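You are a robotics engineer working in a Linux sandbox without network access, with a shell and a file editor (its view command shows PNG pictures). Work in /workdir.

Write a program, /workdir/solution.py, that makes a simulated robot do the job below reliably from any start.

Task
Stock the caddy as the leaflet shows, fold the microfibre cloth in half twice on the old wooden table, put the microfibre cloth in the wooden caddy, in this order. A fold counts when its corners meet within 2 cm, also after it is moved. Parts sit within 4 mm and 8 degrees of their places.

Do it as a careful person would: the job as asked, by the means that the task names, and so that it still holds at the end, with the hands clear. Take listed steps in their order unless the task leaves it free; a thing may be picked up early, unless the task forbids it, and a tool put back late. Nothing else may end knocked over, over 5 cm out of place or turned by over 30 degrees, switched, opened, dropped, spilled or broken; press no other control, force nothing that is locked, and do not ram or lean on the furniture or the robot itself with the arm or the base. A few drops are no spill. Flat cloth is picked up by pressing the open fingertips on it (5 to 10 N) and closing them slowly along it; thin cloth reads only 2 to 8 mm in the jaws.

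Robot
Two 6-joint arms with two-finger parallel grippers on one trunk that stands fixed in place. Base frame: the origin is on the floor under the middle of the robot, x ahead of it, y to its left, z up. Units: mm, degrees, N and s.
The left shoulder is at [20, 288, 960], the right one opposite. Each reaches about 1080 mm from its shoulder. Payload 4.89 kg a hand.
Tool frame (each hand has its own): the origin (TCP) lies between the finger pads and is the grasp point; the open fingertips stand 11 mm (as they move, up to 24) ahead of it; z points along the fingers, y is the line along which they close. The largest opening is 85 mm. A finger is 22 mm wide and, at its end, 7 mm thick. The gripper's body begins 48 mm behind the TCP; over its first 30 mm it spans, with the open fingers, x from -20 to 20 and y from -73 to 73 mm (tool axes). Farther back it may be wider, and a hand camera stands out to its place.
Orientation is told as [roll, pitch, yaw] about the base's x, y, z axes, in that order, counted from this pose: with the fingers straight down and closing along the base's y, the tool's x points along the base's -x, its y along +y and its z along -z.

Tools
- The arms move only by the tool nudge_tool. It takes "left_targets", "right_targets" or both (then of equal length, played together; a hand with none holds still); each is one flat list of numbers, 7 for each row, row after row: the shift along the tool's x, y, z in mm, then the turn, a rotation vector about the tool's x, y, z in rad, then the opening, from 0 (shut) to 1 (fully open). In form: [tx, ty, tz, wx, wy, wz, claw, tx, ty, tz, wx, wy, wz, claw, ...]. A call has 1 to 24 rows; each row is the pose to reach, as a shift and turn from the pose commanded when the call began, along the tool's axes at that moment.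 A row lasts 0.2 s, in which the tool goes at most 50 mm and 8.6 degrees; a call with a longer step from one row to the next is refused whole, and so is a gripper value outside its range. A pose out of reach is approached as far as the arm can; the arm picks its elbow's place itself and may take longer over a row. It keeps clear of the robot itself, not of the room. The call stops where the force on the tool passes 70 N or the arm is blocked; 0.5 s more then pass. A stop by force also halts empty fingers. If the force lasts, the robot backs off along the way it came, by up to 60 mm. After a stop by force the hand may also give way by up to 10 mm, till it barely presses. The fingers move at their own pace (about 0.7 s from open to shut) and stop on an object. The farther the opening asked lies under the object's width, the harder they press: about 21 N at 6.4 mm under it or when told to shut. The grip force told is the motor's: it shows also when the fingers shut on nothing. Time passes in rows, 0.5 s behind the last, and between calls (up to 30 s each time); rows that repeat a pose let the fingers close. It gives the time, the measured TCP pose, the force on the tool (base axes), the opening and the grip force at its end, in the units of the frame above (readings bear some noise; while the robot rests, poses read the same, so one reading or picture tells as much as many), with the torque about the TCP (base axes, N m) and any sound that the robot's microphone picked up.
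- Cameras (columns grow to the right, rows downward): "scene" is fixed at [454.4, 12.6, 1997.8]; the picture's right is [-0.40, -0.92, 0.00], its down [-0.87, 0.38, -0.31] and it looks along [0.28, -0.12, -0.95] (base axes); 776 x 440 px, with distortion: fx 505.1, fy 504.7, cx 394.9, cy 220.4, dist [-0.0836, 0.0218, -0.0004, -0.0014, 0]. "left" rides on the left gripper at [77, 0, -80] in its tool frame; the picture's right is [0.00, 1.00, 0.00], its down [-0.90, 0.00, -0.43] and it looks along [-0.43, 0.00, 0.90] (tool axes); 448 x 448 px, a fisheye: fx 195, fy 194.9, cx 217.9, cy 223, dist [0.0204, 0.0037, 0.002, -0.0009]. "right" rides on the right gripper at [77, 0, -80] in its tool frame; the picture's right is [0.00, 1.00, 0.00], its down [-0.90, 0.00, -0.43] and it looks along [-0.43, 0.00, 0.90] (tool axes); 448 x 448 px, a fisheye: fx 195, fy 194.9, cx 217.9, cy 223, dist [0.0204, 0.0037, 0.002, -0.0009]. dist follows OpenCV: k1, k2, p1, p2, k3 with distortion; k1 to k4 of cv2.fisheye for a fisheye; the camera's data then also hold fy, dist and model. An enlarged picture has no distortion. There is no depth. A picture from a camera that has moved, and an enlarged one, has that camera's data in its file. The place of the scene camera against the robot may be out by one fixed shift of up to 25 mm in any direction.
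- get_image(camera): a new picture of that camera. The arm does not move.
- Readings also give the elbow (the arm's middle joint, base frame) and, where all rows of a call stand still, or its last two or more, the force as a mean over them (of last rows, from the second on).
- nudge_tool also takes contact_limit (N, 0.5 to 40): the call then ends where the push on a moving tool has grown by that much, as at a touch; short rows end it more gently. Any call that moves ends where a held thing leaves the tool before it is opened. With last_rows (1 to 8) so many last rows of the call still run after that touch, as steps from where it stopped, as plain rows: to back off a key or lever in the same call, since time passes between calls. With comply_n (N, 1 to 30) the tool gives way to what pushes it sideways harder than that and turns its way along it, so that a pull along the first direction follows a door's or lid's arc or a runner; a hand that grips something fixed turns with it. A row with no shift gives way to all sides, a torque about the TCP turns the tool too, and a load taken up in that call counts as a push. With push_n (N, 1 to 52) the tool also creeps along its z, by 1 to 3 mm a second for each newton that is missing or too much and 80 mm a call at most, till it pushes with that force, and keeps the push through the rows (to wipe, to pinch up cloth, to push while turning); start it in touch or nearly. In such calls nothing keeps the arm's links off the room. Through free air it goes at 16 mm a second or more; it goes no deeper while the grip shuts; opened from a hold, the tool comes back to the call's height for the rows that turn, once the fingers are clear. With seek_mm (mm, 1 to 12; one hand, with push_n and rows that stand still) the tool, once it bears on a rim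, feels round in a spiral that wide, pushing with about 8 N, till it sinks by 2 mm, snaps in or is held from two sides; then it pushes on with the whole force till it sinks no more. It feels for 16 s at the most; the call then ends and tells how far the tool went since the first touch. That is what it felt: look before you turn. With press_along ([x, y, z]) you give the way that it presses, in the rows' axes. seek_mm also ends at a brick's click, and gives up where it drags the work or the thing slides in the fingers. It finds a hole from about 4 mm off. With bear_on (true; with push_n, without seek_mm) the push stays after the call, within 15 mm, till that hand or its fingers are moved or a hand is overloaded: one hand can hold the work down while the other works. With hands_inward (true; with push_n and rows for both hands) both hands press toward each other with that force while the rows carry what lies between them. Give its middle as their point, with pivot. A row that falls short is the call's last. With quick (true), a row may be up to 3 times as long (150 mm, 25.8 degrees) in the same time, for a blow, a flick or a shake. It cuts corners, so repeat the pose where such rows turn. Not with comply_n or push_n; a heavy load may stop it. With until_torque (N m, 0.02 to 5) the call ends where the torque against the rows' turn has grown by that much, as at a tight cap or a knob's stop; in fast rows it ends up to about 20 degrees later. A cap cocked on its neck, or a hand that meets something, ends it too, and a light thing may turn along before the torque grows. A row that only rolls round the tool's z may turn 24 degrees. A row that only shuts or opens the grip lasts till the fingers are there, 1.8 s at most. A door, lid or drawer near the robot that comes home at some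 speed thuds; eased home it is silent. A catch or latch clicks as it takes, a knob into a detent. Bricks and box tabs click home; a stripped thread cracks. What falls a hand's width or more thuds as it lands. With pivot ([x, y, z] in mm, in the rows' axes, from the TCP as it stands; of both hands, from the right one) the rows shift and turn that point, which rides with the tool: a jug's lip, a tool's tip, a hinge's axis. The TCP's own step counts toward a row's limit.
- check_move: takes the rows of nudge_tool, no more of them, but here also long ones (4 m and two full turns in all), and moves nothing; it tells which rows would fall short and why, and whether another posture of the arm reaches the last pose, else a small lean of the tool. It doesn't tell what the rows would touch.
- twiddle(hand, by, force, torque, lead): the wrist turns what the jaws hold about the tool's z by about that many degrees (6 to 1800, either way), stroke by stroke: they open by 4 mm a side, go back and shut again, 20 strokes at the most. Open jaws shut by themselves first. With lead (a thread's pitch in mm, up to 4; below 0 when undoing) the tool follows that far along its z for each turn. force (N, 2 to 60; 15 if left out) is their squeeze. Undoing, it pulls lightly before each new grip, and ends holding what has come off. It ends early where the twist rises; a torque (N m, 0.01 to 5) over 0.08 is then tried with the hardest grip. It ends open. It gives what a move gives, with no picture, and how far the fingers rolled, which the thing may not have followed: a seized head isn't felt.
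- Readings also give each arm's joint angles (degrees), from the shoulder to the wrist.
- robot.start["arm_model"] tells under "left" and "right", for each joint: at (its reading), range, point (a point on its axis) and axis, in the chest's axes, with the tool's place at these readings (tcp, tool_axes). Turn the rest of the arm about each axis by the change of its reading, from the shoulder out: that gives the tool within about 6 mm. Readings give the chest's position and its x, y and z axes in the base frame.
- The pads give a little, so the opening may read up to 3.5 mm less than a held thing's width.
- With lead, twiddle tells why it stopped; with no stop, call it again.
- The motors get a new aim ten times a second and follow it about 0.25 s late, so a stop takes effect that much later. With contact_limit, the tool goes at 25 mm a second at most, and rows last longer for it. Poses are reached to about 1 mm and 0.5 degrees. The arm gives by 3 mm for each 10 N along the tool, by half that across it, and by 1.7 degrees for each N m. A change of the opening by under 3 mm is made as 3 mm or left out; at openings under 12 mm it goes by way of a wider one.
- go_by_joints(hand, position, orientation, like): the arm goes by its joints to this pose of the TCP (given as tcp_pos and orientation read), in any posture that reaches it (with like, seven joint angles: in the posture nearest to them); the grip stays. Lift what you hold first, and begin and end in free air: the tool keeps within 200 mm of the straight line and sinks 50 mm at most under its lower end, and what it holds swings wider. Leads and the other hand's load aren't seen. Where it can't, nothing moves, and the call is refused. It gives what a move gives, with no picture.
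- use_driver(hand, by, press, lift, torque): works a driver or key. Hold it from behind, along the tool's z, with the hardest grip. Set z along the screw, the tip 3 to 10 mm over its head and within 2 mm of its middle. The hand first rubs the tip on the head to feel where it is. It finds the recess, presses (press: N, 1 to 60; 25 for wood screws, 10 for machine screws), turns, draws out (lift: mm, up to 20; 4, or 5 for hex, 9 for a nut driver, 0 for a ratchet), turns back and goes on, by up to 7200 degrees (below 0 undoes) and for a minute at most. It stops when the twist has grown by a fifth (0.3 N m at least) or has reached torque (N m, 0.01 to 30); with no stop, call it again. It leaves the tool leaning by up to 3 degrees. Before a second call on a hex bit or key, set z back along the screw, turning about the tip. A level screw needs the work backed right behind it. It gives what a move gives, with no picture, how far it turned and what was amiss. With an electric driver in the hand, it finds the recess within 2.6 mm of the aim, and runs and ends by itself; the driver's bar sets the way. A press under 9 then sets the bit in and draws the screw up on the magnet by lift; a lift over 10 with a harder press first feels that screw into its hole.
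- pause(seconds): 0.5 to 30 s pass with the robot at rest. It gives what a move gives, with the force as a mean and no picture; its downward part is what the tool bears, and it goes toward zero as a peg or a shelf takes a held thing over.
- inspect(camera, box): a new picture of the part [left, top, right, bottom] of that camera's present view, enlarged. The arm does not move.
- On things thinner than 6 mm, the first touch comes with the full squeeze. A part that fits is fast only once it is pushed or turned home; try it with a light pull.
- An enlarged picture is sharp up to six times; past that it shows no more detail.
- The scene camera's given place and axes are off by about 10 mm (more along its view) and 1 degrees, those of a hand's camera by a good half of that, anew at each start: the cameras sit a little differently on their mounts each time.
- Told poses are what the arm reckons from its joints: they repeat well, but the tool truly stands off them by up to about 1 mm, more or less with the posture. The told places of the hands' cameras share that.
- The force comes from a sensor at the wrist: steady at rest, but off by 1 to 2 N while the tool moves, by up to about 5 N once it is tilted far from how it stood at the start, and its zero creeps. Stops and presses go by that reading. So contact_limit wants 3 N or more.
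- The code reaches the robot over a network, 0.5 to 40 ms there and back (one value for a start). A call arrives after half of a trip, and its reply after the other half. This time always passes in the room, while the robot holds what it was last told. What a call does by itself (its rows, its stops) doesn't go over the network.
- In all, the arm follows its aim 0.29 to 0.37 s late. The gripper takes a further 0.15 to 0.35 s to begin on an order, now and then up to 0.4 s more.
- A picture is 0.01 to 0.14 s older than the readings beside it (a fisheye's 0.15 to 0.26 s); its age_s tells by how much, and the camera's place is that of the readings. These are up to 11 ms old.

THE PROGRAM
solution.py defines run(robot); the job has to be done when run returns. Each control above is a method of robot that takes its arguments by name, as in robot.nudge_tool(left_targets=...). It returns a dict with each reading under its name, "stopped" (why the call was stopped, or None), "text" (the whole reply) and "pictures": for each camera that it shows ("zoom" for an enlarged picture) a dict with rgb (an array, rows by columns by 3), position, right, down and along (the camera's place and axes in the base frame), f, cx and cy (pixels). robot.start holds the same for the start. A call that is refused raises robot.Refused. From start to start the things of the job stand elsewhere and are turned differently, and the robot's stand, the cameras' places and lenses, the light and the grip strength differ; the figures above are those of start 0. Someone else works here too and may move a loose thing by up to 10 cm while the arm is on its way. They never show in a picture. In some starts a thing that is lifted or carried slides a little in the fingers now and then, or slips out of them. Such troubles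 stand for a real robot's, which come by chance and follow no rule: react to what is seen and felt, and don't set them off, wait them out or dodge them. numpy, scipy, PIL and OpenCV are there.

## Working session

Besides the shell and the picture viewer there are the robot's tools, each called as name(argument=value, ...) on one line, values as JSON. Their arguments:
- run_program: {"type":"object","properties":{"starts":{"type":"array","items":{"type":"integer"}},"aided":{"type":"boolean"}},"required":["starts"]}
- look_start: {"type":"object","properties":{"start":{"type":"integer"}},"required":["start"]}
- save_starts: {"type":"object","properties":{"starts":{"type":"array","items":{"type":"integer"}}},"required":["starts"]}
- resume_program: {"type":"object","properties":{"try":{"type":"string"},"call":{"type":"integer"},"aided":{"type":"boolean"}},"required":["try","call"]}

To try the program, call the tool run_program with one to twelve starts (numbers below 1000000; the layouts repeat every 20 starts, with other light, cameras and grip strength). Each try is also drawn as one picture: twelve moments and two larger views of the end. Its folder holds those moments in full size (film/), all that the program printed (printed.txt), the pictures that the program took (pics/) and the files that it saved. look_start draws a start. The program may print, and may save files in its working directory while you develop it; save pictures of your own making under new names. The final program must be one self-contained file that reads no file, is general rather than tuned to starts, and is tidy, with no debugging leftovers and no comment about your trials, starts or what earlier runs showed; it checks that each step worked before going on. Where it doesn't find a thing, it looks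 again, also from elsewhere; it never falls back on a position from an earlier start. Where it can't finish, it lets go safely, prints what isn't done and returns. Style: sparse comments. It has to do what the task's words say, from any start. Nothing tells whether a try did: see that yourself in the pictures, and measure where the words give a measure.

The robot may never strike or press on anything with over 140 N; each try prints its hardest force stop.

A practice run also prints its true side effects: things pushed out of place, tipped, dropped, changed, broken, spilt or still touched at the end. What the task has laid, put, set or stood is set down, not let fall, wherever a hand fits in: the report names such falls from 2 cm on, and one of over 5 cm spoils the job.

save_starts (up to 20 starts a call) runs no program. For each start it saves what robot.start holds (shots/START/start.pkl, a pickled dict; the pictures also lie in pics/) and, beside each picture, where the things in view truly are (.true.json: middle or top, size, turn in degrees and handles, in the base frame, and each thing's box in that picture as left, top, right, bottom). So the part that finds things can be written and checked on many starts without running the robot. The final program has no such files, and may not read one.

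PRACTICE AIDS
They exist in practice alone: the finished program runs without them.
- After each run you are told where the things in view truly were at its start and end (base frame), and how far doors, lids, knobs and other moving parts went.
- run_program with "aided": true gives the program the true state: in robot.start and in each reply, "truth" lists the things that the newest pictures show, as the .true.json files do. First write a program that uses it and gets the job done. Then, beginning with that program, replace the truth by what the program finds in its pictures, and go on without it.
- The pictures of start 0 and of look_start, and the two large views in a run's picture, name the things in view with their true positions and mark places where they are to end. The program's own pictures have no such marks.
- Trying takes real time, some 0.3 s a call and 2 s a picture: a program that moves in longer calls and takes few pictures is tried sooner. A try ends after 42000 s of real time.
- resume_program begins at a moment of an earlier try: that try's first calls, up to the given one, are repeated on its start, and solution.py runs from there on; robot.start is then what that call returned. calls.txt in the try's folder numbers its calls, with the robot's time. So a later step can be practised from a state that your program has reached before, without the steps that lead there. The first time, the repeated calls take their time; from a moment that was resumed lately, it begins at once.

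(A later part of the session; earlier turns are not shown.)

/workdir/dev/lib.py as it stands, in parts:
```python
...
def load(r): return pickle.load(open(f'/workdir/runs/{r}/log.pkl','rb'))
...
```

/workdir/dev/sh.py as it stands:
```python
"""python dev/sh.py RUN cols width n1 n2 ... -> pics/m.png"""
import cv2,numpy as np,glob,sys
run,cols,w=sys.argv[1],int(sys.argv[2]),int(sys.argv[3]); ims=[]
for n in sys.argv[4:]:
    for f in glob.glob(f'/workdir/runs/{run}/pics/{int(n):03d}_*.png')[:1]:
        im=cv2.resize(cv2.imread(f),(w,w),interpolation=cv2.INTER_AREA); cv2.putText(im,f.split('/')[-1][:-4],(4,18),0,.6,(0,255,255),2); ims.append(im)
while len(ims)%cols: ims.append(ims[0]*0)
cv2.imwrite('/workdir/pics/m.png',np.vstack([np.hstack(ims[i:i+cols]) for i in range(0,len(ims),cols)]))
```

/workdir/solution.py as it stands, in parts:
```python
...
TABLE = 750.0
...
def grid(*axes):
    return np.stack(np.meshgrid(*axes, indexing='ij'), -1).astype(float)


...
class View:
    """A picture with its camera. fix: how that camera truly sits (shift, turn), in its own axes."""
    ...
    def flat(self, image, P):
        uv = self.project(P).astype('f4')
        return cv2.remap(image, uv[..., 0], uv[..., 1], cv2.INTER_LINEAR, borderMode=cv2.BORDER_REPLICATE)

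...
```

```bash
cd /workdir && cat dev/fold.py dev/main.py
```

```text
# Where each hand pinches, from the middle of the ridge that the two raise, and its turn.
IN_LINE = {'left': ([125, 0, 0], 0), 'right': ([-125, 0, 0], 0)}
ABREAST = {'left': ([0, 60, 0], -90), 'right': ([0, -60, 0], 90)}
OFF_CORNER = {'left': ([0, 62, 0], -90), 'right': ([0, -50, 0], 90)}
# The cloth as it lies flat, folded once and folded twice, and how it is pinched then.
Stage = namedtuple('Stage', 'size thickness grips opening tilt push sinking_rows')
OPEN = Stage((318, 318), 6, IN_LINE, 0.5, 0, 7, 3)
STRIP = Stage((322, 158), 12, ABREAST, 0.6, 0, 7, 3)
PACK = Stage((162, 162), 19, OFF_CORNER, 0.75, 12, 9, 5)
STAGES = OPEN, STRIP, PACK


def hand_poses(grips, p, yaw, tilt=0):
    S = turn(yaw) @ turn(tilt, [0, 1, 0])
    return {h: (p + S @ offset, S @ tool(twist)) for h, (offset, twist) in grips.items()}


def rolled(p, R, angle):
    """The right hand's pose, turned about the ridge in its fingertips as far as it stays in reach."""
    for share in np.linspace(1, 0, 11):
        S = turn(share * angle, -R[:, 0])
        if reachable('right', p + tips(0) * (S @ UP - UP), S @ R):
            break
    return p + tips(0) * (S @ UP - UP), S @ R


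def ridge(cloth, stage):
    """The middle and the turn of the line to pinch. The offsets allow for the layers' sliding as they are laid.
    The twice folded cloth is taken round its spine, with the far fingers lower so that they catch the bottom layer."""
    if stage is OPEN:
        p, yaw = cloth.middle + cloth.frame @ [0, -4.5, 0], cloth.yaw + 0.35
    elif stage is STRIP:
        p, yaw = cloth.middle + cloth.frame @ [-11, -3, 0], cloth.yaw - 0.1
    else:
        far_right, far_left = cloth.corners[2:]
        yaw = heading(far_left - far_right) - 90
        p = (far_left + far_right) / 2 + turn(yaw) @ [-22, 0, 0]
    back = turn(yaw) @ turn(stage.tilt, [0, 1, 0]) @ UP
    return at(p, TABLE + stage.thickness + 1) + tips(85 * stage.opening) * back, yaw


class Folder:
    """Folds the cloth and lays it in the caddy, with both hands. Lifted by a line across it, the cloth hangs
    in two halves, which stay together as it is drawn down to one side."""

    def __init__(self, bench):
        self.bench, self.body = bench, bench.body
        self.near = self.grips = self.seen = None

    def wall(self):
        """How far the caddy reaches to the left."""
        return self.bench.caddy.cloud()[:, 1].max()

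    def lane(self, p):
        """A y near the point's that is in reach of both hands and clear of the caddy."""
        return min(p[1], max(175, self.wall() + 160))

    def find(self):
        """The cloth as it lies, seen whole from above, and its stage."""
        bench, body = self.bench, self.body
        if self.near is None:
            self.near = bench.caddy.top + [0, 300, 0]
        for dx, dy, yaw in ((0, 0, 0), (0, 0, 0), (0, 0, 30), (0, 150, 0), (60, -200, -30), (-60, -400, 0), (0, 0, 0)):
            target, R = at(self.near, TABLE) + [dx, dy, 0], tool(yaw)
            view = body.look_with(*leaned('right', target + 415 * UP - R @ body.lens['position'], R, target))
            bench.follow_caddy(view)
            outline, plain = find_cloth(view, target, bench.things())
            if outline is not None:
                cloth = Patch(outline)
                note('cloth', plain, cloth.middle, cloth.yaw, cloth.sides, cloth.area / cloth.size.prod(), cloth=cloth)
                self.near = cloth.middle
                if plain > 0.97 and apart(cloth.middle, target) < 60:
                    stage = min(STAGES, key=lambda s: np.abs(cloth.size - s.size).max())
                    if np.abs(cloth.size - stage.size).max() > 30 or cloth.area < 0.85 * cloth.size.prod():
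                        raise Failed('the cloth does not lie as it should')
                    return cloth, stage
        raise Failed('the cloth is nowhere to be seen whole')

    def in_place(self, cloth, stage):
        """Tells whether a new picture shows the cloth's outline where it was."""
        view, things = self.body.look(), [self.body.left_hand(), self.bench.caddy, *self.bench.things()]
        rim = cloth.outline[::6] * [1, 1, 0]
        out = unit(rim - at(cloth.middle, 0))
        levels = TABLE, TABLE + stage.thickness + 6
        inner, outer = (np.array([rim + d * out + z * UP for z in levels]) for d in (-5, 7))
        seen = (view.sees(inner, things) & view.sees(outer, things)).all(0)
        agrees = (view.shows('blue', inner).max(0) > 0.5) & (view.shows('blue', outer).min(0) < 0.5)
        note('in place', seen.sum(), agrees[seen].mean())
        return agrees[seen].sum() >= 0.7 * seen.sum()

    def drag(self, cloth, stage, shift):
        """Slides the cloth by the fingertips of one hand, set near its leading edge."""
        body, rim = self.body, cloth.outline - cloth.middle
        p = at(cloth.middle + 0.7 * rim[(unit(rim) @ unit(shift)).argmax()], TABLE + stage.thickness + tips(60) + 1)
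        hand = max(HANDS, key=lambda h: posture(h, p, tool())[0])
        R = tool((heading(shift) + 90) % 180 - 90)
        note('drag', hand, p, shift)
        if hand == 'left':
            body.go({'right': (body.pos('right') - [0, 300, 0],)})
        body.go({hand: (*leaned(hand, at(p, 950), R), 0.7)}, {hand: (p + 30 * UP, R)})
        body.go({hand: (p,)}, contact_limit=8)
        body.still({hand: [0.7] * 3}, push_n=5)
        body.go({hand: (body.pos(hand) + shift,)}, step=8, push_n=5)
        body.go({hand: leaned(hand, at(body.pos(hand), 950), R)})
        body.go({'left': PARK})
        self.near = cloth.middle + shift

    def take(self, cloth, stage):
        """Pinches the cloth with both hands; returns the middle and the turn of the ridge."""
        body, (p, yaw) = self.body, ridge(cloth, stage)
        poses = hand_poses(stage.grips, p, yaw, stage.tilt)
        inward = at([self.bench.edge + 165, max(160, self.wall() + stage.size[1] / 2 + 65)] - p[:2], 0)
        for share in np.linspace(0, 1, 11):
            if all(reachable(h, q + share * inward + 40 * UP, R, 20 if share else 5) for h, (q, R) in poses.items()):
                break
        if share:
            self.drag(cloth, stage, share * inward)
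            raise Retry('the cloth lay out of reach')
        for h in ('right', 'left'):
            q, R = poses[h]
            body.go({h: (*leaned(h, at(q, 980) + OUTWARD[h], R), stage.opening)})
        self.grips = stage.grips
        body.go({h: leaned(h, at(q, 900), R) for h, (q, R) in poses.items()},
                {h: (q + 30 * UP, R) for h, (q, R) in poses.items()})
        body.go(poses, hold=1, contact_limit=15)
        if not self.in_place(cloth, stage):
            raise Retry('the cloth was moved')
        self.pinch(stage)
        return p, yaw

    def pinch(self, stage):
        """Presses the fingertips on the cloth and closes them slowly along it."""
        body, rows = self.body, [stage.opening] * stage.sinking_rows + list(np.linspace(stage.opening, 0, 12))
        for _ in range(4):
            if not body.still({h: rows + [0] * 5 for h in HANDS}, push_n=stage.push):
                break
            rows = list(np.arange(min(map(body.width, HANDS)) / 85, 0, -stage.opening / 11))
        # A fingertip that bears on the table can stall the jaws.
        if max(map(body.width, HANDS)) > 22:
            body.go({h: (body.pos(h) + 3 * UP,) for h in HANDS}, step=2, hold=5)
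        note('pinch', *[(body.width(h), body.read[h + '_finger_force'], body.pos(h)[2].item()) for h in HANDS])
        self.check_hold()

    def check_hold(self):
        if not all(2 < self.body.width(h) < 26 for h in HANDS):
            raise Retry('the fingers do not hold the cloth')

    def carry(self, path, step, roll=0):
        """Takes the ridge through places (x, y, z, turn), with the right hand rolled about it."""
        for *p, yaw in path:
            poses = hand_poses(self.grips, np.array(p), yaw)
            poses['right'] = rolled(*poses['right'], roll)
            stop = {h: leaned(h, *pose) for h, pose in poses.items()}
            for _ in range(3):
                stopped = self.body.go(stop, step=step)
                self.check_hold()
                if not stopped:
                    break
            self.near = np.array(p)

    def evening_roll(self, y):
        """Hangs the cloth over the table and looks at its corners. Rolling the right hand shifts the layers against
        each other; returns the roll that brings the corners together."""
        self.carry([(self.bench.edge + 100, y, 975, 0)], 20)
        self.body.robot.pause(seconds=0.5)
        patch = self.body.pos('right') + grid(np.arange(-60, 60, 0.5), np.arange(-55, 20, 0.5), [-145])[:, :, 0]
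        ends = layer_ends(self.body.look(patch[::20, ::20].reshape(-1, 3)), patch)
        note('ends', ends, hang=True)
        return 0 if ends is None else np.clip(4 * (ends[0] - ends[1] - 5), -25, 25)

    def let_go(self):
        body, self.grips = self.body, None
        body.still({h: [max(claw, body.claw[h]) for claw in (0.1, 0.2, 0.3, 0.4, 0.4, 0.4)] for h in HANDS})
        body.go({h: leaned(h, at(body.pos(h), 920), body.rot(h)) for h in HANDS}, step=25)
        body.go({h: leaned(h, at(body.pos(h), 980) + OUTWARD[h], body.rot(h)) for h in HANDS})
        body.go({'left': PARK})

    def set_down(self):
        """Lays what still hangs from the hands on the table, and lets go."""
        body = self.body
        if self.grips:
            p = (body.pos('left') + body.pos('right')) / 2
            if p[2] > 810:
                x, y = self.bench.edge + 200, self.wall() + 190
                body.go(*({h: leaned(h, *pose) for h, pose in hand_poses(self.grips, q, 0).items()}
                          for q in (at(p, 975), np.array([x - 150, y, 975]), np.array([x, y, 810]))), step=20)
                self.near = np.array([x - 80, y, TABLE])
            self.let_go()

    def fold_once(self, p, yaw):
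        x = self.bench.edge + 211
        y = max(self.wall() + 70, min(100, p[1] + 10))
        self.carry([((p[0] + x) / 2, (p[1] + y) / 2, 930, yaw / 2), (x, y - 35, 932, 0)], 15)
        self.carry([(x, y + 10, 915, 0), (x, y + 150, 782, 0), (x, y + 160, 782, 0)], 18)
        self.near -= [0, 70, 0]

    def fold_again(self, p, yaw):
        """The hanging halves are lowered well clear of the table's edge, then drawn over it, which keeps them taut."""
        x, y = self.bench.edge, self.lane(p)
        self.carry([(p[0] - 20, p[1], 940, yaw)], 20)
        roll = self.evening_roll(y)
        self.carry([(x - 62, y, 945, 0), (x - 62, y, 865, 0)], 20, roll)
        self.carry([(x - 24, y, 850, 0), (x + 31, y, 805, 0), (x + 71, y, 797, 0), (x + 178, y, 792, 0)], 16, roll)
        note('laid', roll, hang=True)
        self.near -= [60, 0, 0]

    def caddy_stays(self, caddy):
        hanging = Boxes(self.near, caddy.frame, [[[-120, -90, -190], [25, 90, 0]]])
        self.bench.follow_caddy(self.body.look(), [self.body.left_hand(), hanging])
        return np.linalg.norm((self.bench.caddy.pose - caddy.pose) * [1, 1, 2, 0]) < 10

    def stow(self, p, yaw):
        """The folded cloth hangs by its spine and is drawn over the caddy's near wall."""
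        self.carry([(p[0] - 60, p[1], 945, yaw)], 20)
        roll = min(0, self.evening_roll(self.lane(p)))
        for _ in range(4):
            caddy = self.bench.caddy
            for leg, step in (([(-225, 975)], 25), ([(-225, 910), (-200, 908), (-150, 885)], 18),
                              ([(-105, 845)], 18), ([(-56, 808), (-17, 798)], 12)):
                self.carry([(*caddy.point(s, 0, z), caddy.pose[2] + 1.5) for s, z in leg], step, roll)
                if not self.caddy_stays(caddy):
                    self.carry([(*at(self.near, 975), caddy.pose[2])], 20, roll)
                    break
            else:
                self.near = caddy.point(-55, 0, FLOOR)
                note('laid', roll, hang=True)
                return
        raise Failed('the caddy does not keep still')

    def bring_to(self, folds):
        """Works on the cloth till a picture shows that many folds; one more stands for its lying in the caddy."""
        trouble = 'the cloth did not stay as it was laid'
        for _ in range(7):
            if self.seen is None:
                self.seen = self.find()
            cloth, stage = self.seen
            inside = (self.bench.caddy.ground(0.85 * cloth.corners + 0.15 * cloth.middle) == FLOOR).all()
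            if STAGES.index(stage) + (stage is PACK and inside) >= folds:
                return
            self.seen = None
            try:
                (self.fold_once, self.fold_again, self.stow)[STAGES.index(stage)](*self.take(cloth, stage))
                self.let_go()
            except Retry as error:
                note('RETRY', error)
                trouble = error
                self.set_down()
        raise Failed(trouble)


def run(robot):
    bench = Bench(Body(robot))
    stocker, folder = Stocker(bench), Folder(bench)
    steps = [('finding the things', bench.survey),
             *((f'putting the {kind.name} in its hole', partial(stocker.stock, kind)) for kind in KINDS),
             ('checking the stocked caddy', stocker.check),
             ('the first fold', partial(folder.bring_to, 1)),
             ('the second fold', partial(folder.bring_to, 2)),
             ('putting the cloth in the caddy', partial(folder.bring_to, 3))]
    for i, (name, step) in enumerate(steps):
        try:
            step()
        except Exception as error:
            print(f'Stopped at {name}: {error}. Not done:', ', '.join(name for name, _ in steps[i:]))
            with suppress(robot.Refused):
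                folder.set_down()
                stocker.set_down()
            return
    print('Done: the caddy is stocked, and the cloth lies in it, folded twice.')
```

```bash
cd /workdir && python dev/sh.py 081_start751 4 400 217 222 229 231 235 237 240 247; ls runs/081_start751/film
```

```text
00_0s.png
01_21s.png
02_69s.png
03_101s.png
04_125s.png
05_155s.png
06_182s.png
07_223s.png
08_266s.png
09_348s.png
10_410s.png
11_466s.png
```

View /workdir/pics/m.png

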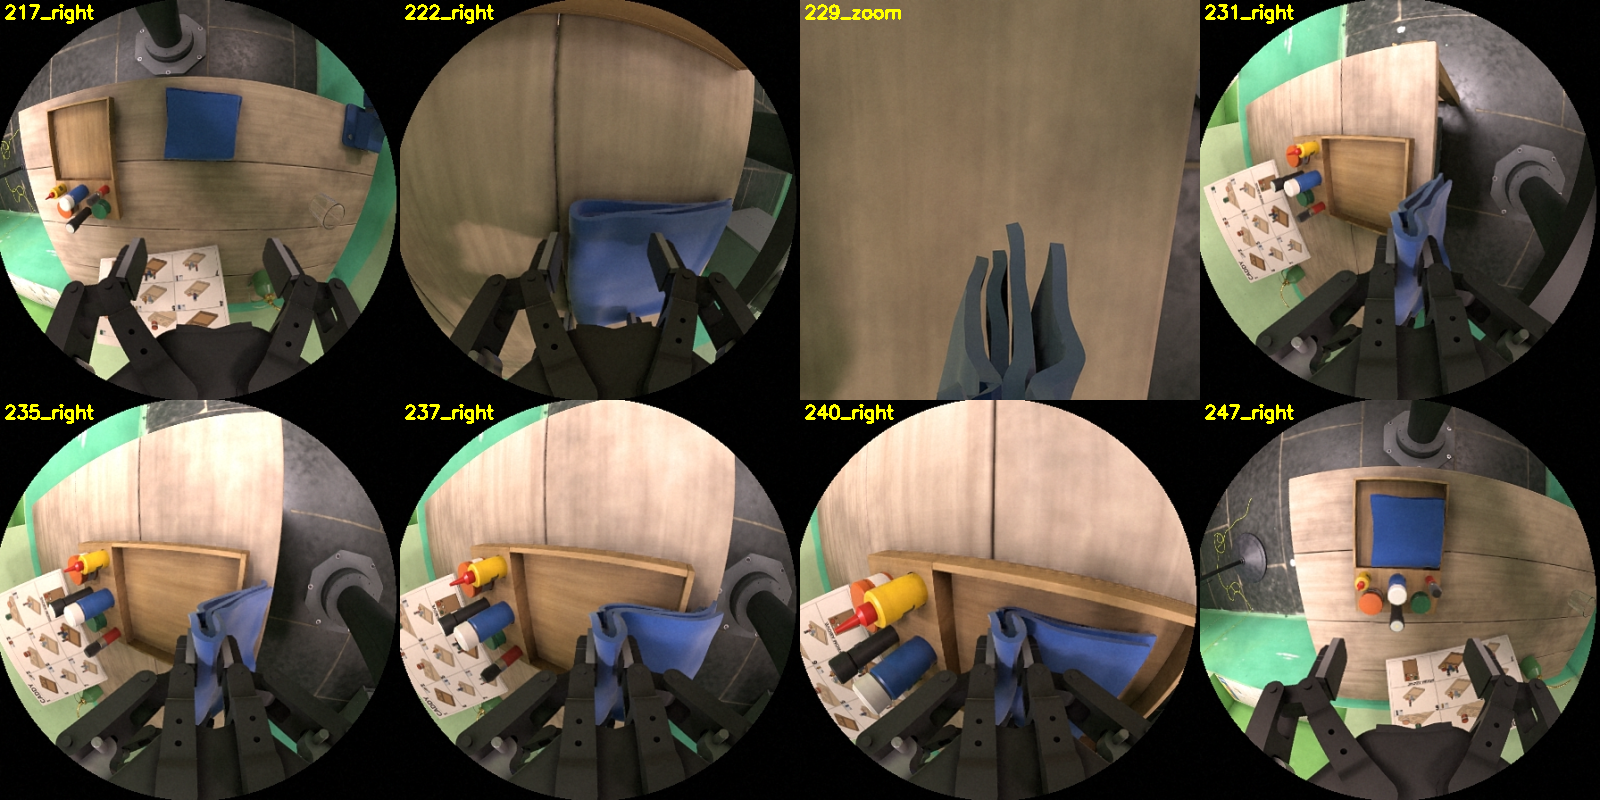

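```bash
cd /workdir && ls runs/081_start749/pics | grep png | tail -8 | tr '\n' ' '; N=$(ls runs/081_start749/pics | grep png | tail -8 | cut -c1-3 | tr '\n' ' '); python dev/sh.py 081_start749 4 400 $N
python - <<'E'
import json,glob
for r in ('749','751'):
    for f in sorted(glob.glob(f'/workdir/runs/081_start{r}/pics/*.json'))[-8:]:
        d=json.load(open(f)); print(r,f.split('/')[-1],[round(x,1) for x in d['position']],[round(x,3) for x in d['along']])
E
```

```text
212_right.png 217_right.png 223_zoom.png 225_right.png 229_right.png 231_right.png 234_right.png 241_right.png 749 212_right.json [557.0, 175.3, 1165.3] [0.429, -0.002, -0.903]
749 217_right.json [624.8, 46.4, 865.7] [-0.17, 0.44, -0.882]
749 223_zoom.json [537.2, 46.6, 1054.7] [0.003, 0.436, -0.9]
749 225_right.json [385.5, -283.4, 1053.3] [0.203, 0.436, -0.876]
749 229_right.json [458.4, -283.6, 962.0] [0.208, 0.437, -0.875]
749 231_right.json [503.0, -283.1, 922.2] [0.207, 0.434, -0.877]
749 234_right.json [591.6, -284.3, 876.0] [0.213, 0.435, -0.875]
749 241_right.json [576.8, -157.1, 1164.9] [0.428, 0.003, -0.904]
751 217_right.json [556.6, 173.9, 1165.8] [0.423, 0.002, -0.906]
751 222_right.json [629.8, 45.5, 865.2] [-0.197, 0.429, -0.882]
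751 229_zoom.json [537.8, 46.4, 1054.9] [-0.0, 0.43, -0.903]
751 231_right.json [363.3, -259.8, 1046.7] [0.378, 0.424, -0.823]
751 235_right.json [438.9, -262.5, 955.5] [0.381, 0.428, -0.819]
751 237_right.json [484.9, -264.0, 915.6] [0.378, 0.433, -0.818]
751 240_right.json [572.8, -266.7, 869.4] [0.377, 0.433, -0.819]
751 247_right.json [578.6, -138.1, 1164.8] [0.431, 0.002, -0.902]
```

View /workdir/pics/m.png

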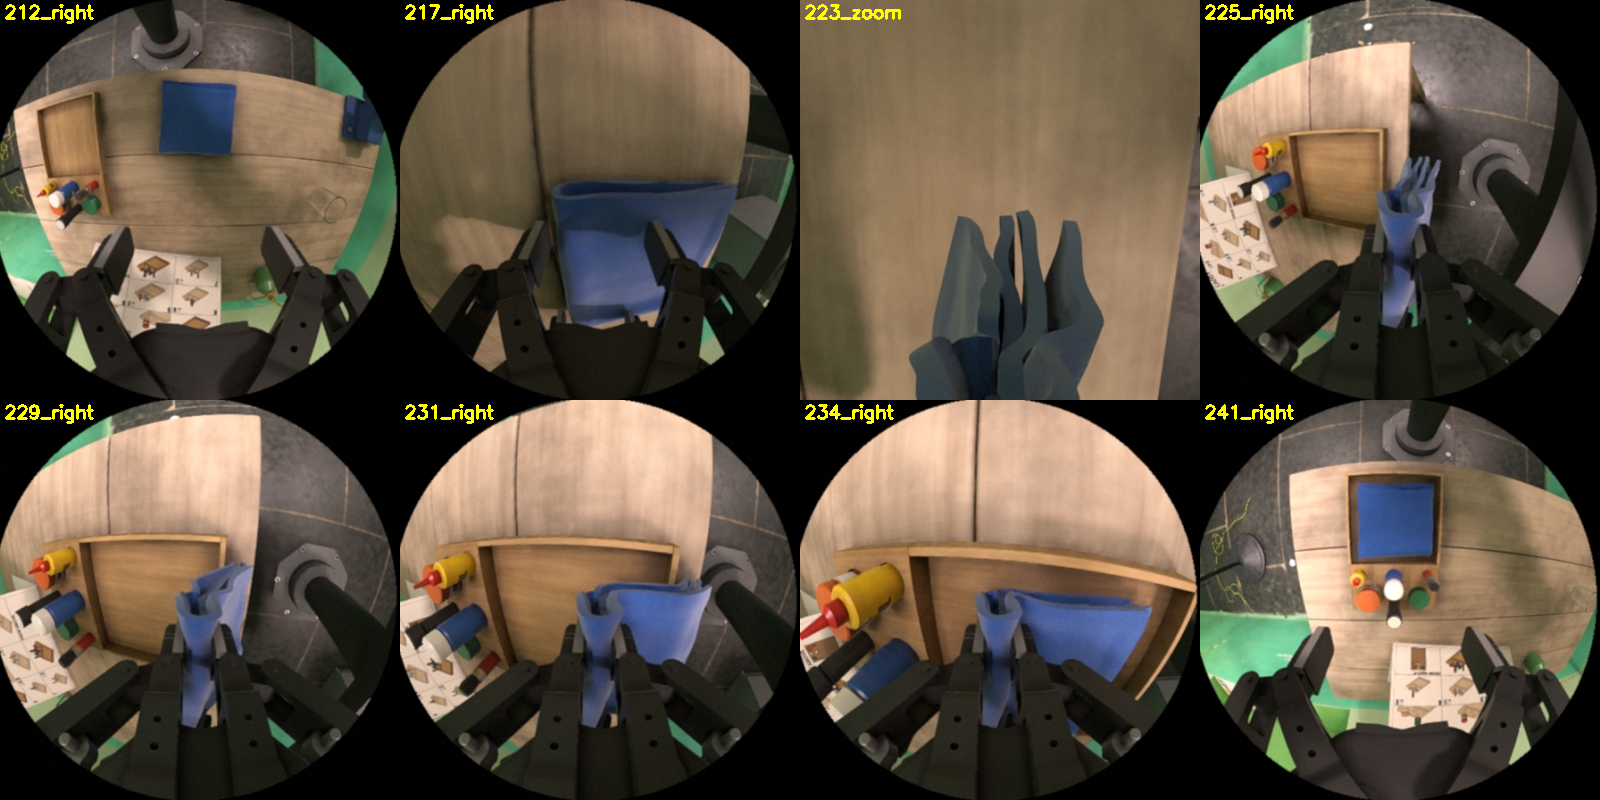

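```bash
cd /workdir && cat > dev/t_751.py <<'E'
import json,glob,sys,cv2,numpy as np
sys.path.insert(0,'/workdir')
from solution import *
def load(f):
    d=json.load(open(f)); d['rgb']=cv2.imread(f[:-5]+'.png')[...,::-1]; return View(d,np.zeros(6))
rows=[]
for r in sys.argv[1:]:
    fs=sorted(glob.glob(f'/workdir/runs/{r}/pics/*.json'))[-8:-6]
    ims=[]
    c=np.array(json.load(open(fs[0]))['position'])
    for f in fs:
        v=load(f)
        P=grid(np.arange(c[0]+130,c[0]-130,-.5),np.arange(c[1]+130,c[1]-130,-.5),[TABLE+16])[:,:,0]
        im=np.ascontiguousarray(v.flat(v.rgb,P)[...,::-1])
        for k in range(20,520,40): cv2.line(im,(k,0),(k,520),(0,255,255),1); cv2.line(im,(0,k),(520,k),(0,255,255),1)
        ims.append(im)
    rows.append(np.hstack(ims))
cv2.imwrite('/workdir/pics/m.png',np.vstack(rows))
E
python dev/t_751.py 081_start749 081_start751
```

```text
(no output)
```

View /workdir/pics/m.png

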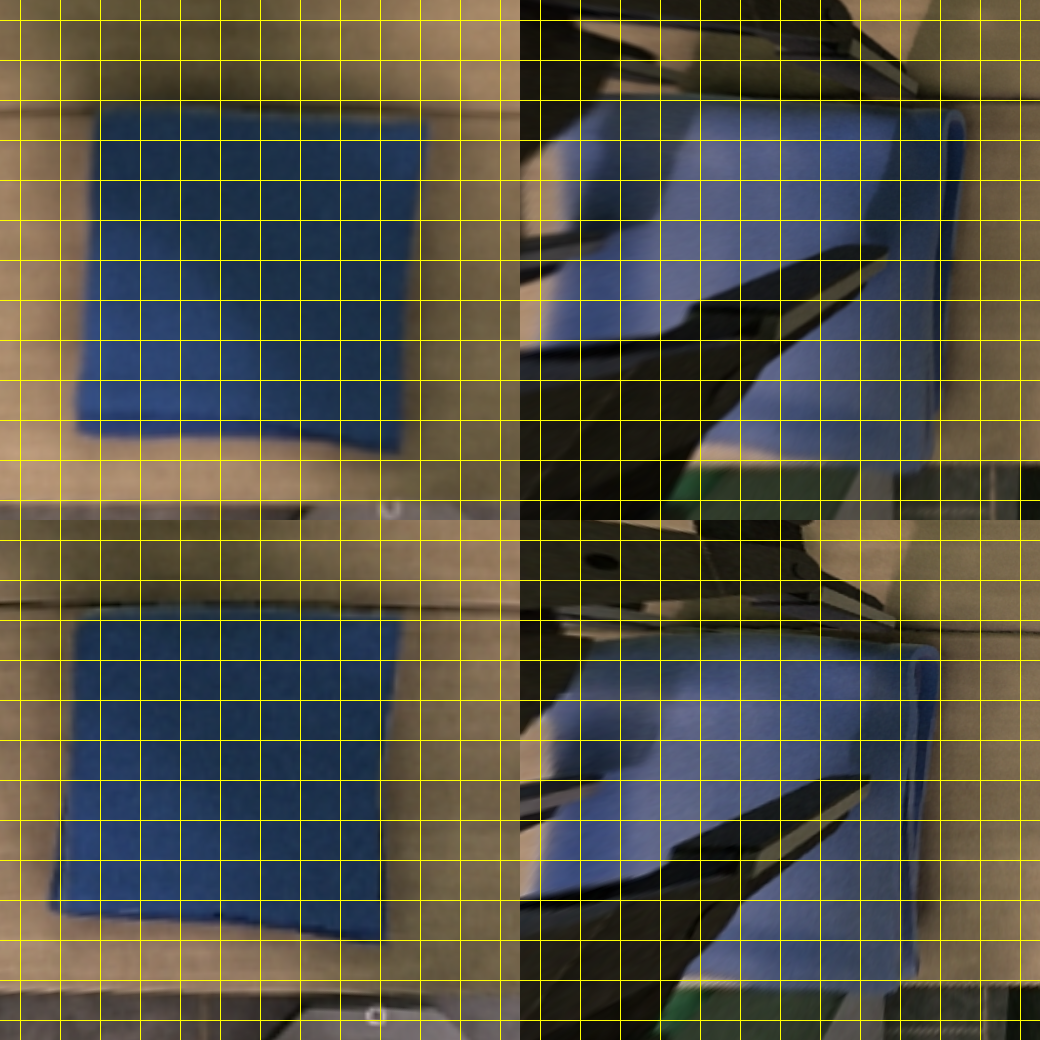

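```bash
cd /workdir && cat > dev/t_751b.py <<'E'
import json,glob,sys,cv2,numpy as np
sys.path.insert(0,'/workdir')
from solution import *
def load(f):
    d=json.load(open(f)); d['rgb']=cv2.imread(f[:-5]+'.png')[...,::-1]; return View(d,np.zeros(6))
rows=[]
for r in sys.argv[1:]:
    fs=sorted(glob.glob(f'/workdir/runs/{r}/pics/*.json'))[-2:]
    ims=[]
    c=np.array(json.load(open(fs[1]))['position'])
    for f in fs:
        v=load(f)
        P=grid(np.arange(c[0]+130,c[0]-130,-.5),np.arange(c[1]+130,c[1]-130,-.5),[TABLE+25])[:,:,0]
        im=np.ascontiguousarray(v.flat(v.rgb,P)[...,::-1])
        ims.append(im)
    rows.append(np.hstack(ims))
cv2.imwrite('/workdir/pics/m.png',np.vstack(rows))
for r in range(740,752):
    f=sorted(glob.glob(f'/workdir/runs/081_start{r}/pics/*.json'))[-2]
    print(r,np.round(json.load(open(f))['along'],2))
E
python dev/t_751b.py 081_start749 081_start751
```

```text
740 [-0.01  0.43 -0.9 ]
741 [ 0.27  0.44 -0.86]
742 [ 0.31  0.44 -0.85]
743 [ 0.01  0.43 -0.9 ]
744 [ 0.12  0.44 -0.89]
745 [-0.02  0.43 -0.9 ]
746 [ 0.03  0.43 -0.9 ]
747 [-0.02  0.43 -0.9 ]
748 [ 0.21  0.43 -0.88]
749 [ 0.21  0.44 -0.87]
750 [ 0.02  0.43 -0.9 ]
751 [ 0.38  0.43 -0.82]
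```

View /workdir/pics/m.png

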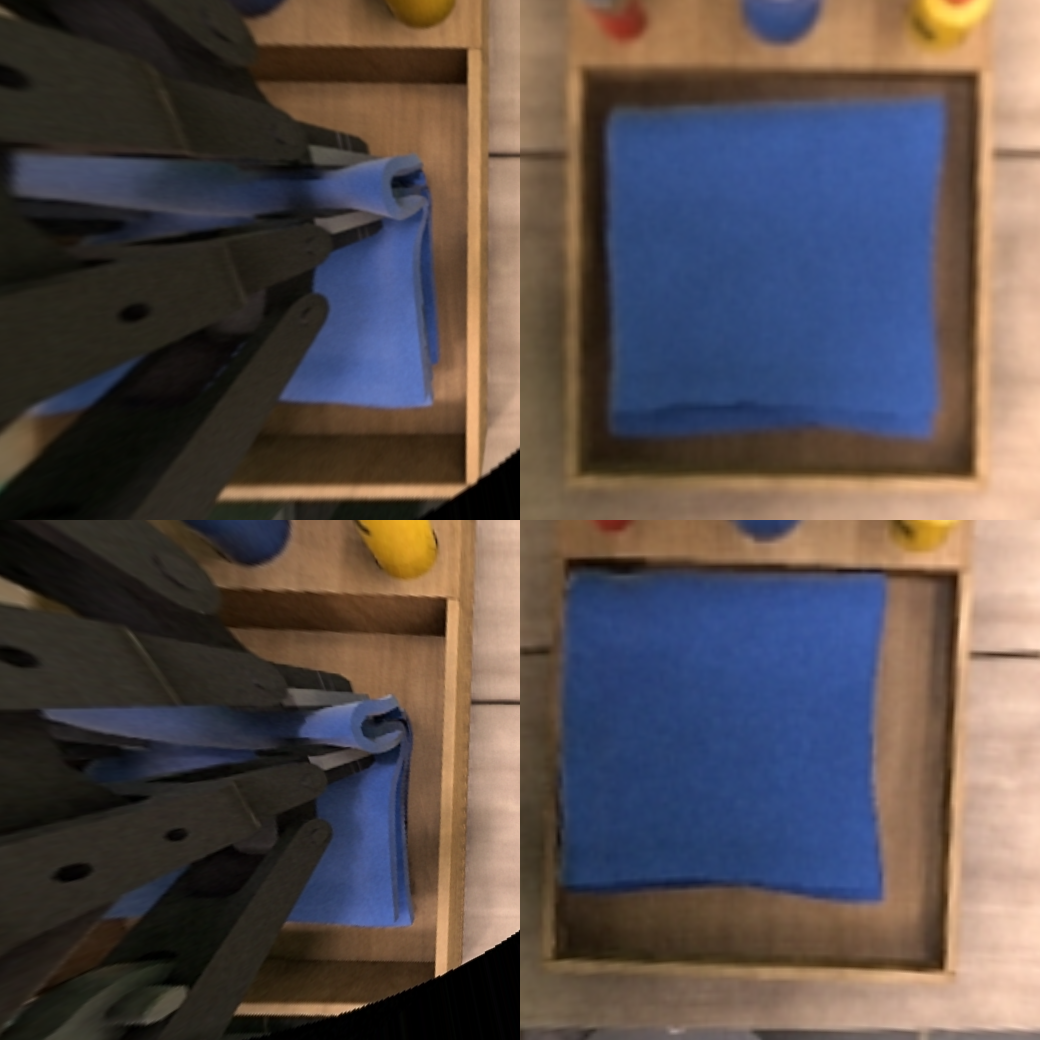

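```bash
cd /workdir && ls dev/j*.py; ls runs | cut -c1-3 | uniq -c | tr '\n' ' '; ls runs/081_start751; cat > dev/t_roll.py <<'E'
import re,glob,json,numpy as np,io,contextlib
out=[]
for f in sorted(glob.glob('/workdir/dev/j[5-8][0-9].py')):
    n=int(re.findall(r'j(\d+)',f)[0]); g={'__name__':'x'}
    with contextlib.redirect_stdout(io.StringIO()):
        try: exec(open(f).read(),g)
        except Exception as e: print(f,e); continue
    for s,v in g['R'].items():
        if len(v)!=3: continue
        c,i,k=v; a=np.radians(c[2]+90); Rm=np.array([[np.cos(a),-np.sin(a)],[np.sin(a),np.cos(a)]])
        k=np.array(k,float); m=(k[:,:2].mean(0)-c[:2])@Rm
        fs=sorted(glob.glob(f'/workdir/runs/{n:03d}_start{s}/pics/*.json'))
        roll=np.nan
        if len(fs)>2:
            d=json.load(open(fs[-2])); roll=np.degrees(np.arcsin(d['right'][2]))
        sp=max(np.linalg.norm(a-b) for a in k for b in k)
        out.append((n,s,roll,*m,sp))
for o in sorted(out,key=lambda o:np.nan_to_num(o[2],nan=99)): print('%d %d roll %5.1f  corner %6.1f %6.1f spread %.1f'%o)
E
python dev/t_roll.py
```

```text
dev/j28.py
dev/j29.py
dev/j40.py
dev/j53.py
dev/j60.py
dev/j61.py
dev/j64.py
dev/j65.py
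dev/j71.py
dev/j74.py
dev/j76.py
dev/j81.py
dev/judge.py
      1 002       1 003       1 004       1 005       1 006       1 007       1 008       1 009       1 010       2 011       4 012       4 013       4 014       2 015       8 016       4 017       8 018       6 019       4 020       8 021      12 022      12 023      12 024       8 025      12 026      12 027      12 028      12 029       1 030       1 031       1 032       1 033       1 034       1 035       1 036      12 037      12 038       1 039      12 040       1 041       1 042      12 043       1 044       1 045       1 046       1 047      12 048       1 049       1 050       1 051      12 052      12 053       1 054       1 055      12 056       1 057       1 058       1 059      12 060      12 061      12 062      12 064      11 065       1 067       1 068       6 069       6 070      12 071      12 073      12 074       3 075      12 076       8 079       8 080      12 081 calls.txt
film
film.png
pics
printed.txt
solution.py
74 676 roll -25.0  corner -124.7  -76.9 spread 18.3
76 689 roll -24.9  corner -123.8  -69.2 spread 19.0
81 751 roll -24.8  corner -114.5  -59.8 spread 19.3
81 742 roll -20.0  corner -130.8  -70.0 spread 19.3
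81 741 roll -18.0  corner -129.2  -75.0 spread 18.1
76 693 roll -16.2  corner -128.0  -79.5 spread 17.5
81 749 roll -14.2  corner -126.5  -76.8 spread 17.9
74 683 roll -14.0  corner -131.6  -71.1 spread 18.9
81 748 roll -14.0  corner -129.5  -71.5 spread 17.2
76 685 roll -13.9  corner -131.0  -65.8 spread 19.2
74 680 roll -11.9  corner -132.0  -74.0 spread 18.1
76 684 roll -10.2  corner -130.0  -68.3 spread 18.1
81 744 roll  -9.9  corner -129.5  -78.1 spread 17.9
74 677 roll  -8.4  corner -134.8  -77.5 spread 18.2
76 691 roll  -8.1  corner -128.1  -66.0 spread 18.5
76 686 roll  -6.2  corner -131.8  -74.7 spread 17.9
76 687 roll  -5.7  corner -135.6  -73.4 spread 19.1
76 695 roll  -4.2  corner -123.0  -70.0 spread 18.4
76 688 roll  -3.9  corner -134.5  -70.0 spread 18.2
81 746 roll  -3.9  corner -134.2  -67.3 spread 18.1
74 681 roll  -2.1  corner -129.8  -70.0 spread 19.5
74 679 roll  -2.1  corner -139.8  -71.2 spread 18.2
74 682 roll  -0.1  corner -130.8  -72.0 spread 19.1
74 674 roll  -0.1  corner -135.9  -73.3 spread 19.3
81 740 roll  -0.0  corner -132.5  -71.8 spread 19.3
74 673 roll   0.0  corner -134.8  -70.5 spread 19.0
81 743 roll   0.0  corner -129.4  -76.6 spread 17.8
74 672 roll   0.0  corner -132.5  -70.2 spread 19.3
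81 747 roll   0.0  corner -130.0  -72.7 spread 18.5
74 675 roll   0.0  corner -129.5  -76.0 spread 18.1
76 694 roll   0.1  corner -129.2  -69.3 spread 18.3
81 750 roll   0.2  corner -132.0  -69.1 spread 18.7
81 745 roll   0.2  corner -131.2  -74.2 spread 18.2
76 692 roll   0.2  corner -134.2  -70.8 spread 18.4
53 421 roll   nan  corner -122.8  -74.0 spread 17.7
53 425 roll   nan  corner -131.2  -72.0 spread 18.1
53 426 roll   nan  corner -133.9  -65.6 spread 18.1
53 427 roll   nan  corner -132.4  -76.2 spread 19.5
53 430 roll   nan  corner -131.1  -67.1 spread 17.5
53 432 roll   nan  corner -126.5  -76.0 spread 19.5
53 433 roll   nan  corner -125.2  -78.2 spread 19.6
53 434 roll   nan  corner -132.6  -72.2 spread 19.4
53 435 roll   nan  corner -133.0  -69.8 spread 17.5
53 436 roll   nan  corner -121.9  -74.4 spread 19.1
53 437 roll   nan  corner -121.8  -58.5 spread 20.2
53 439 roll   nan  corner -136.0  -74.1 spread 18.7
60 500 roll   nan  corner -132.5  -74.0 spread 19.3
60 501 roll   nan  corner -126.2  -75.2 spread 17.6
60 502 roll   nan  corner -131.0  -70.3 spread 20.7
60 503 roll   nan  corner -130.1  -73.9 spread 18.8
60 504 roll   nan  corner -123.4  -66.1 spread 18.5
60 505 roll   nan  corner -130.0  -76.5 spread 18.2
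60 506 roll   nan  corner -134.2  -71.1 spread 18.2
60 507 roll   nan  corner -131.9  -65.5 spread 20.2
60 508 roll   nan  corner -130.0  -69.5 spread 18.9
60 509 roll   nan  corner -130.8  -74.2 spread 18.5
60 514 roll   nan  corner -131.9  -75.2 spread 18.4
60 519 roll   nan  corner -134.0  -75.3 spread 18.5
61 530 roll   nan  corner -132.4  -70.7 spread 19.1
61 531 roll   nan  corner -130.8  -71.5 spread 18.8
61 532 roll   nan  corner -130.5  -69.8 spread 19.1
61 533 roll   nan  corner -132.5  -73.5 spread 18.1
61 534 roll   nan  corner -129.4  -74.0 spread 18.2
61 535 roll   nan  corner -129.0  -73.5 spread 18.1
61 536 roll   nan  corner -130.8  -71.6 spread 17.7
61 537 roll   nan  corner -129.5  -74.5 spread 18.1
61 538 roll   nan  corner -128.4  -73.3 spread 18.3
61 539 roll   nan  corner -132.6  -78.6 spread 17.1
61 542 roll   nan  corner -134.6  -64.9 spread 19.9
61 547 roll   nan  corner -133.7  -74.6 spread 18.3
64 600 roll   nan  corner -134.2  -71.2 spread 18.9
64 601 roll   nan  corner -131.5  -73.5 spread 18.8
64 602 roll   nan  corner -119.9  -65.9 spread 18.5
64 603 roll   nan  corner -130.7  -71.4 spread 18.5
64 604 roll   nan  corner -130.2  -71.8 spread 17.1
64 605 roll   nan  corner -130.8  -71.5 spread 18.7
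64 606 roll   nan  corner -131.2  -76.2 spread 18.1
64 607 roll   nan  corner -135.9  -66.4 spread 18.9
64 608 roll   nan  corner -131.0  -74.3 spread 17.7
64 609 roll   nan  corner -129.8  -70.2 spread 18.7
64 614 roll   nan  corner -132.7  -76.4 spread 18.1
64 619 roll   nan  corner -130.9  -76.4 spread 18.0
65 574 roll   nan  corner -134.4  -72.4 spread 17.3
65 610 roll   nan  corner -129.6  -68.0 spread 20.1
65 611 roll   nan  corner -129.0  -75.3 spread 18.2
65 613 roll   nan  corner -128.8  -71.0 spread 18.2
65 615 roll   nan  corner -129.0  -74.0 spread 18.0
65 616 roll   nan  corner -128.9  -70.9 spread 18.2
65 617 roll   nan  corner -131.8  -71.8 spread 18.0
65 618 roll   nan  corner -128.9  -73.0 spread 18.2
65 627 roll   nan  corner -132.0  -73.0 spread 18.1
65 634 roll   nan  corner -128.9  -75.0 spread 18.1
71 660 roll   nan  corner -119.5  -68.8 spread 17.7
71 661 roll   nan  corner -134.0  -72.2 spread 19.0
71 663 roll   nan  corner -132.0  -75.3 spread 18.3
71 664 roll   nan  corner -132.8  -69.6 spread 18.1
71 665 roll   nan  corner -129.5  -69.0 spread 18.5
71 666 roll   nan  corner -132.1  -70.7 spread 18.4
71 667 roll   nan  corner -128.1  -78.0 spread 21.8
71 668 roll   nan  corner -133.5  -72.8 spread 18.1
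71 669 roll   nan  corner -130.8  -69.5 spread 18.7
71 670 roll   nan  corner -130.6  -75.3 spread 17.7
71 671 roll   nan  corner -124.2  -81.9 spread 18.2
```

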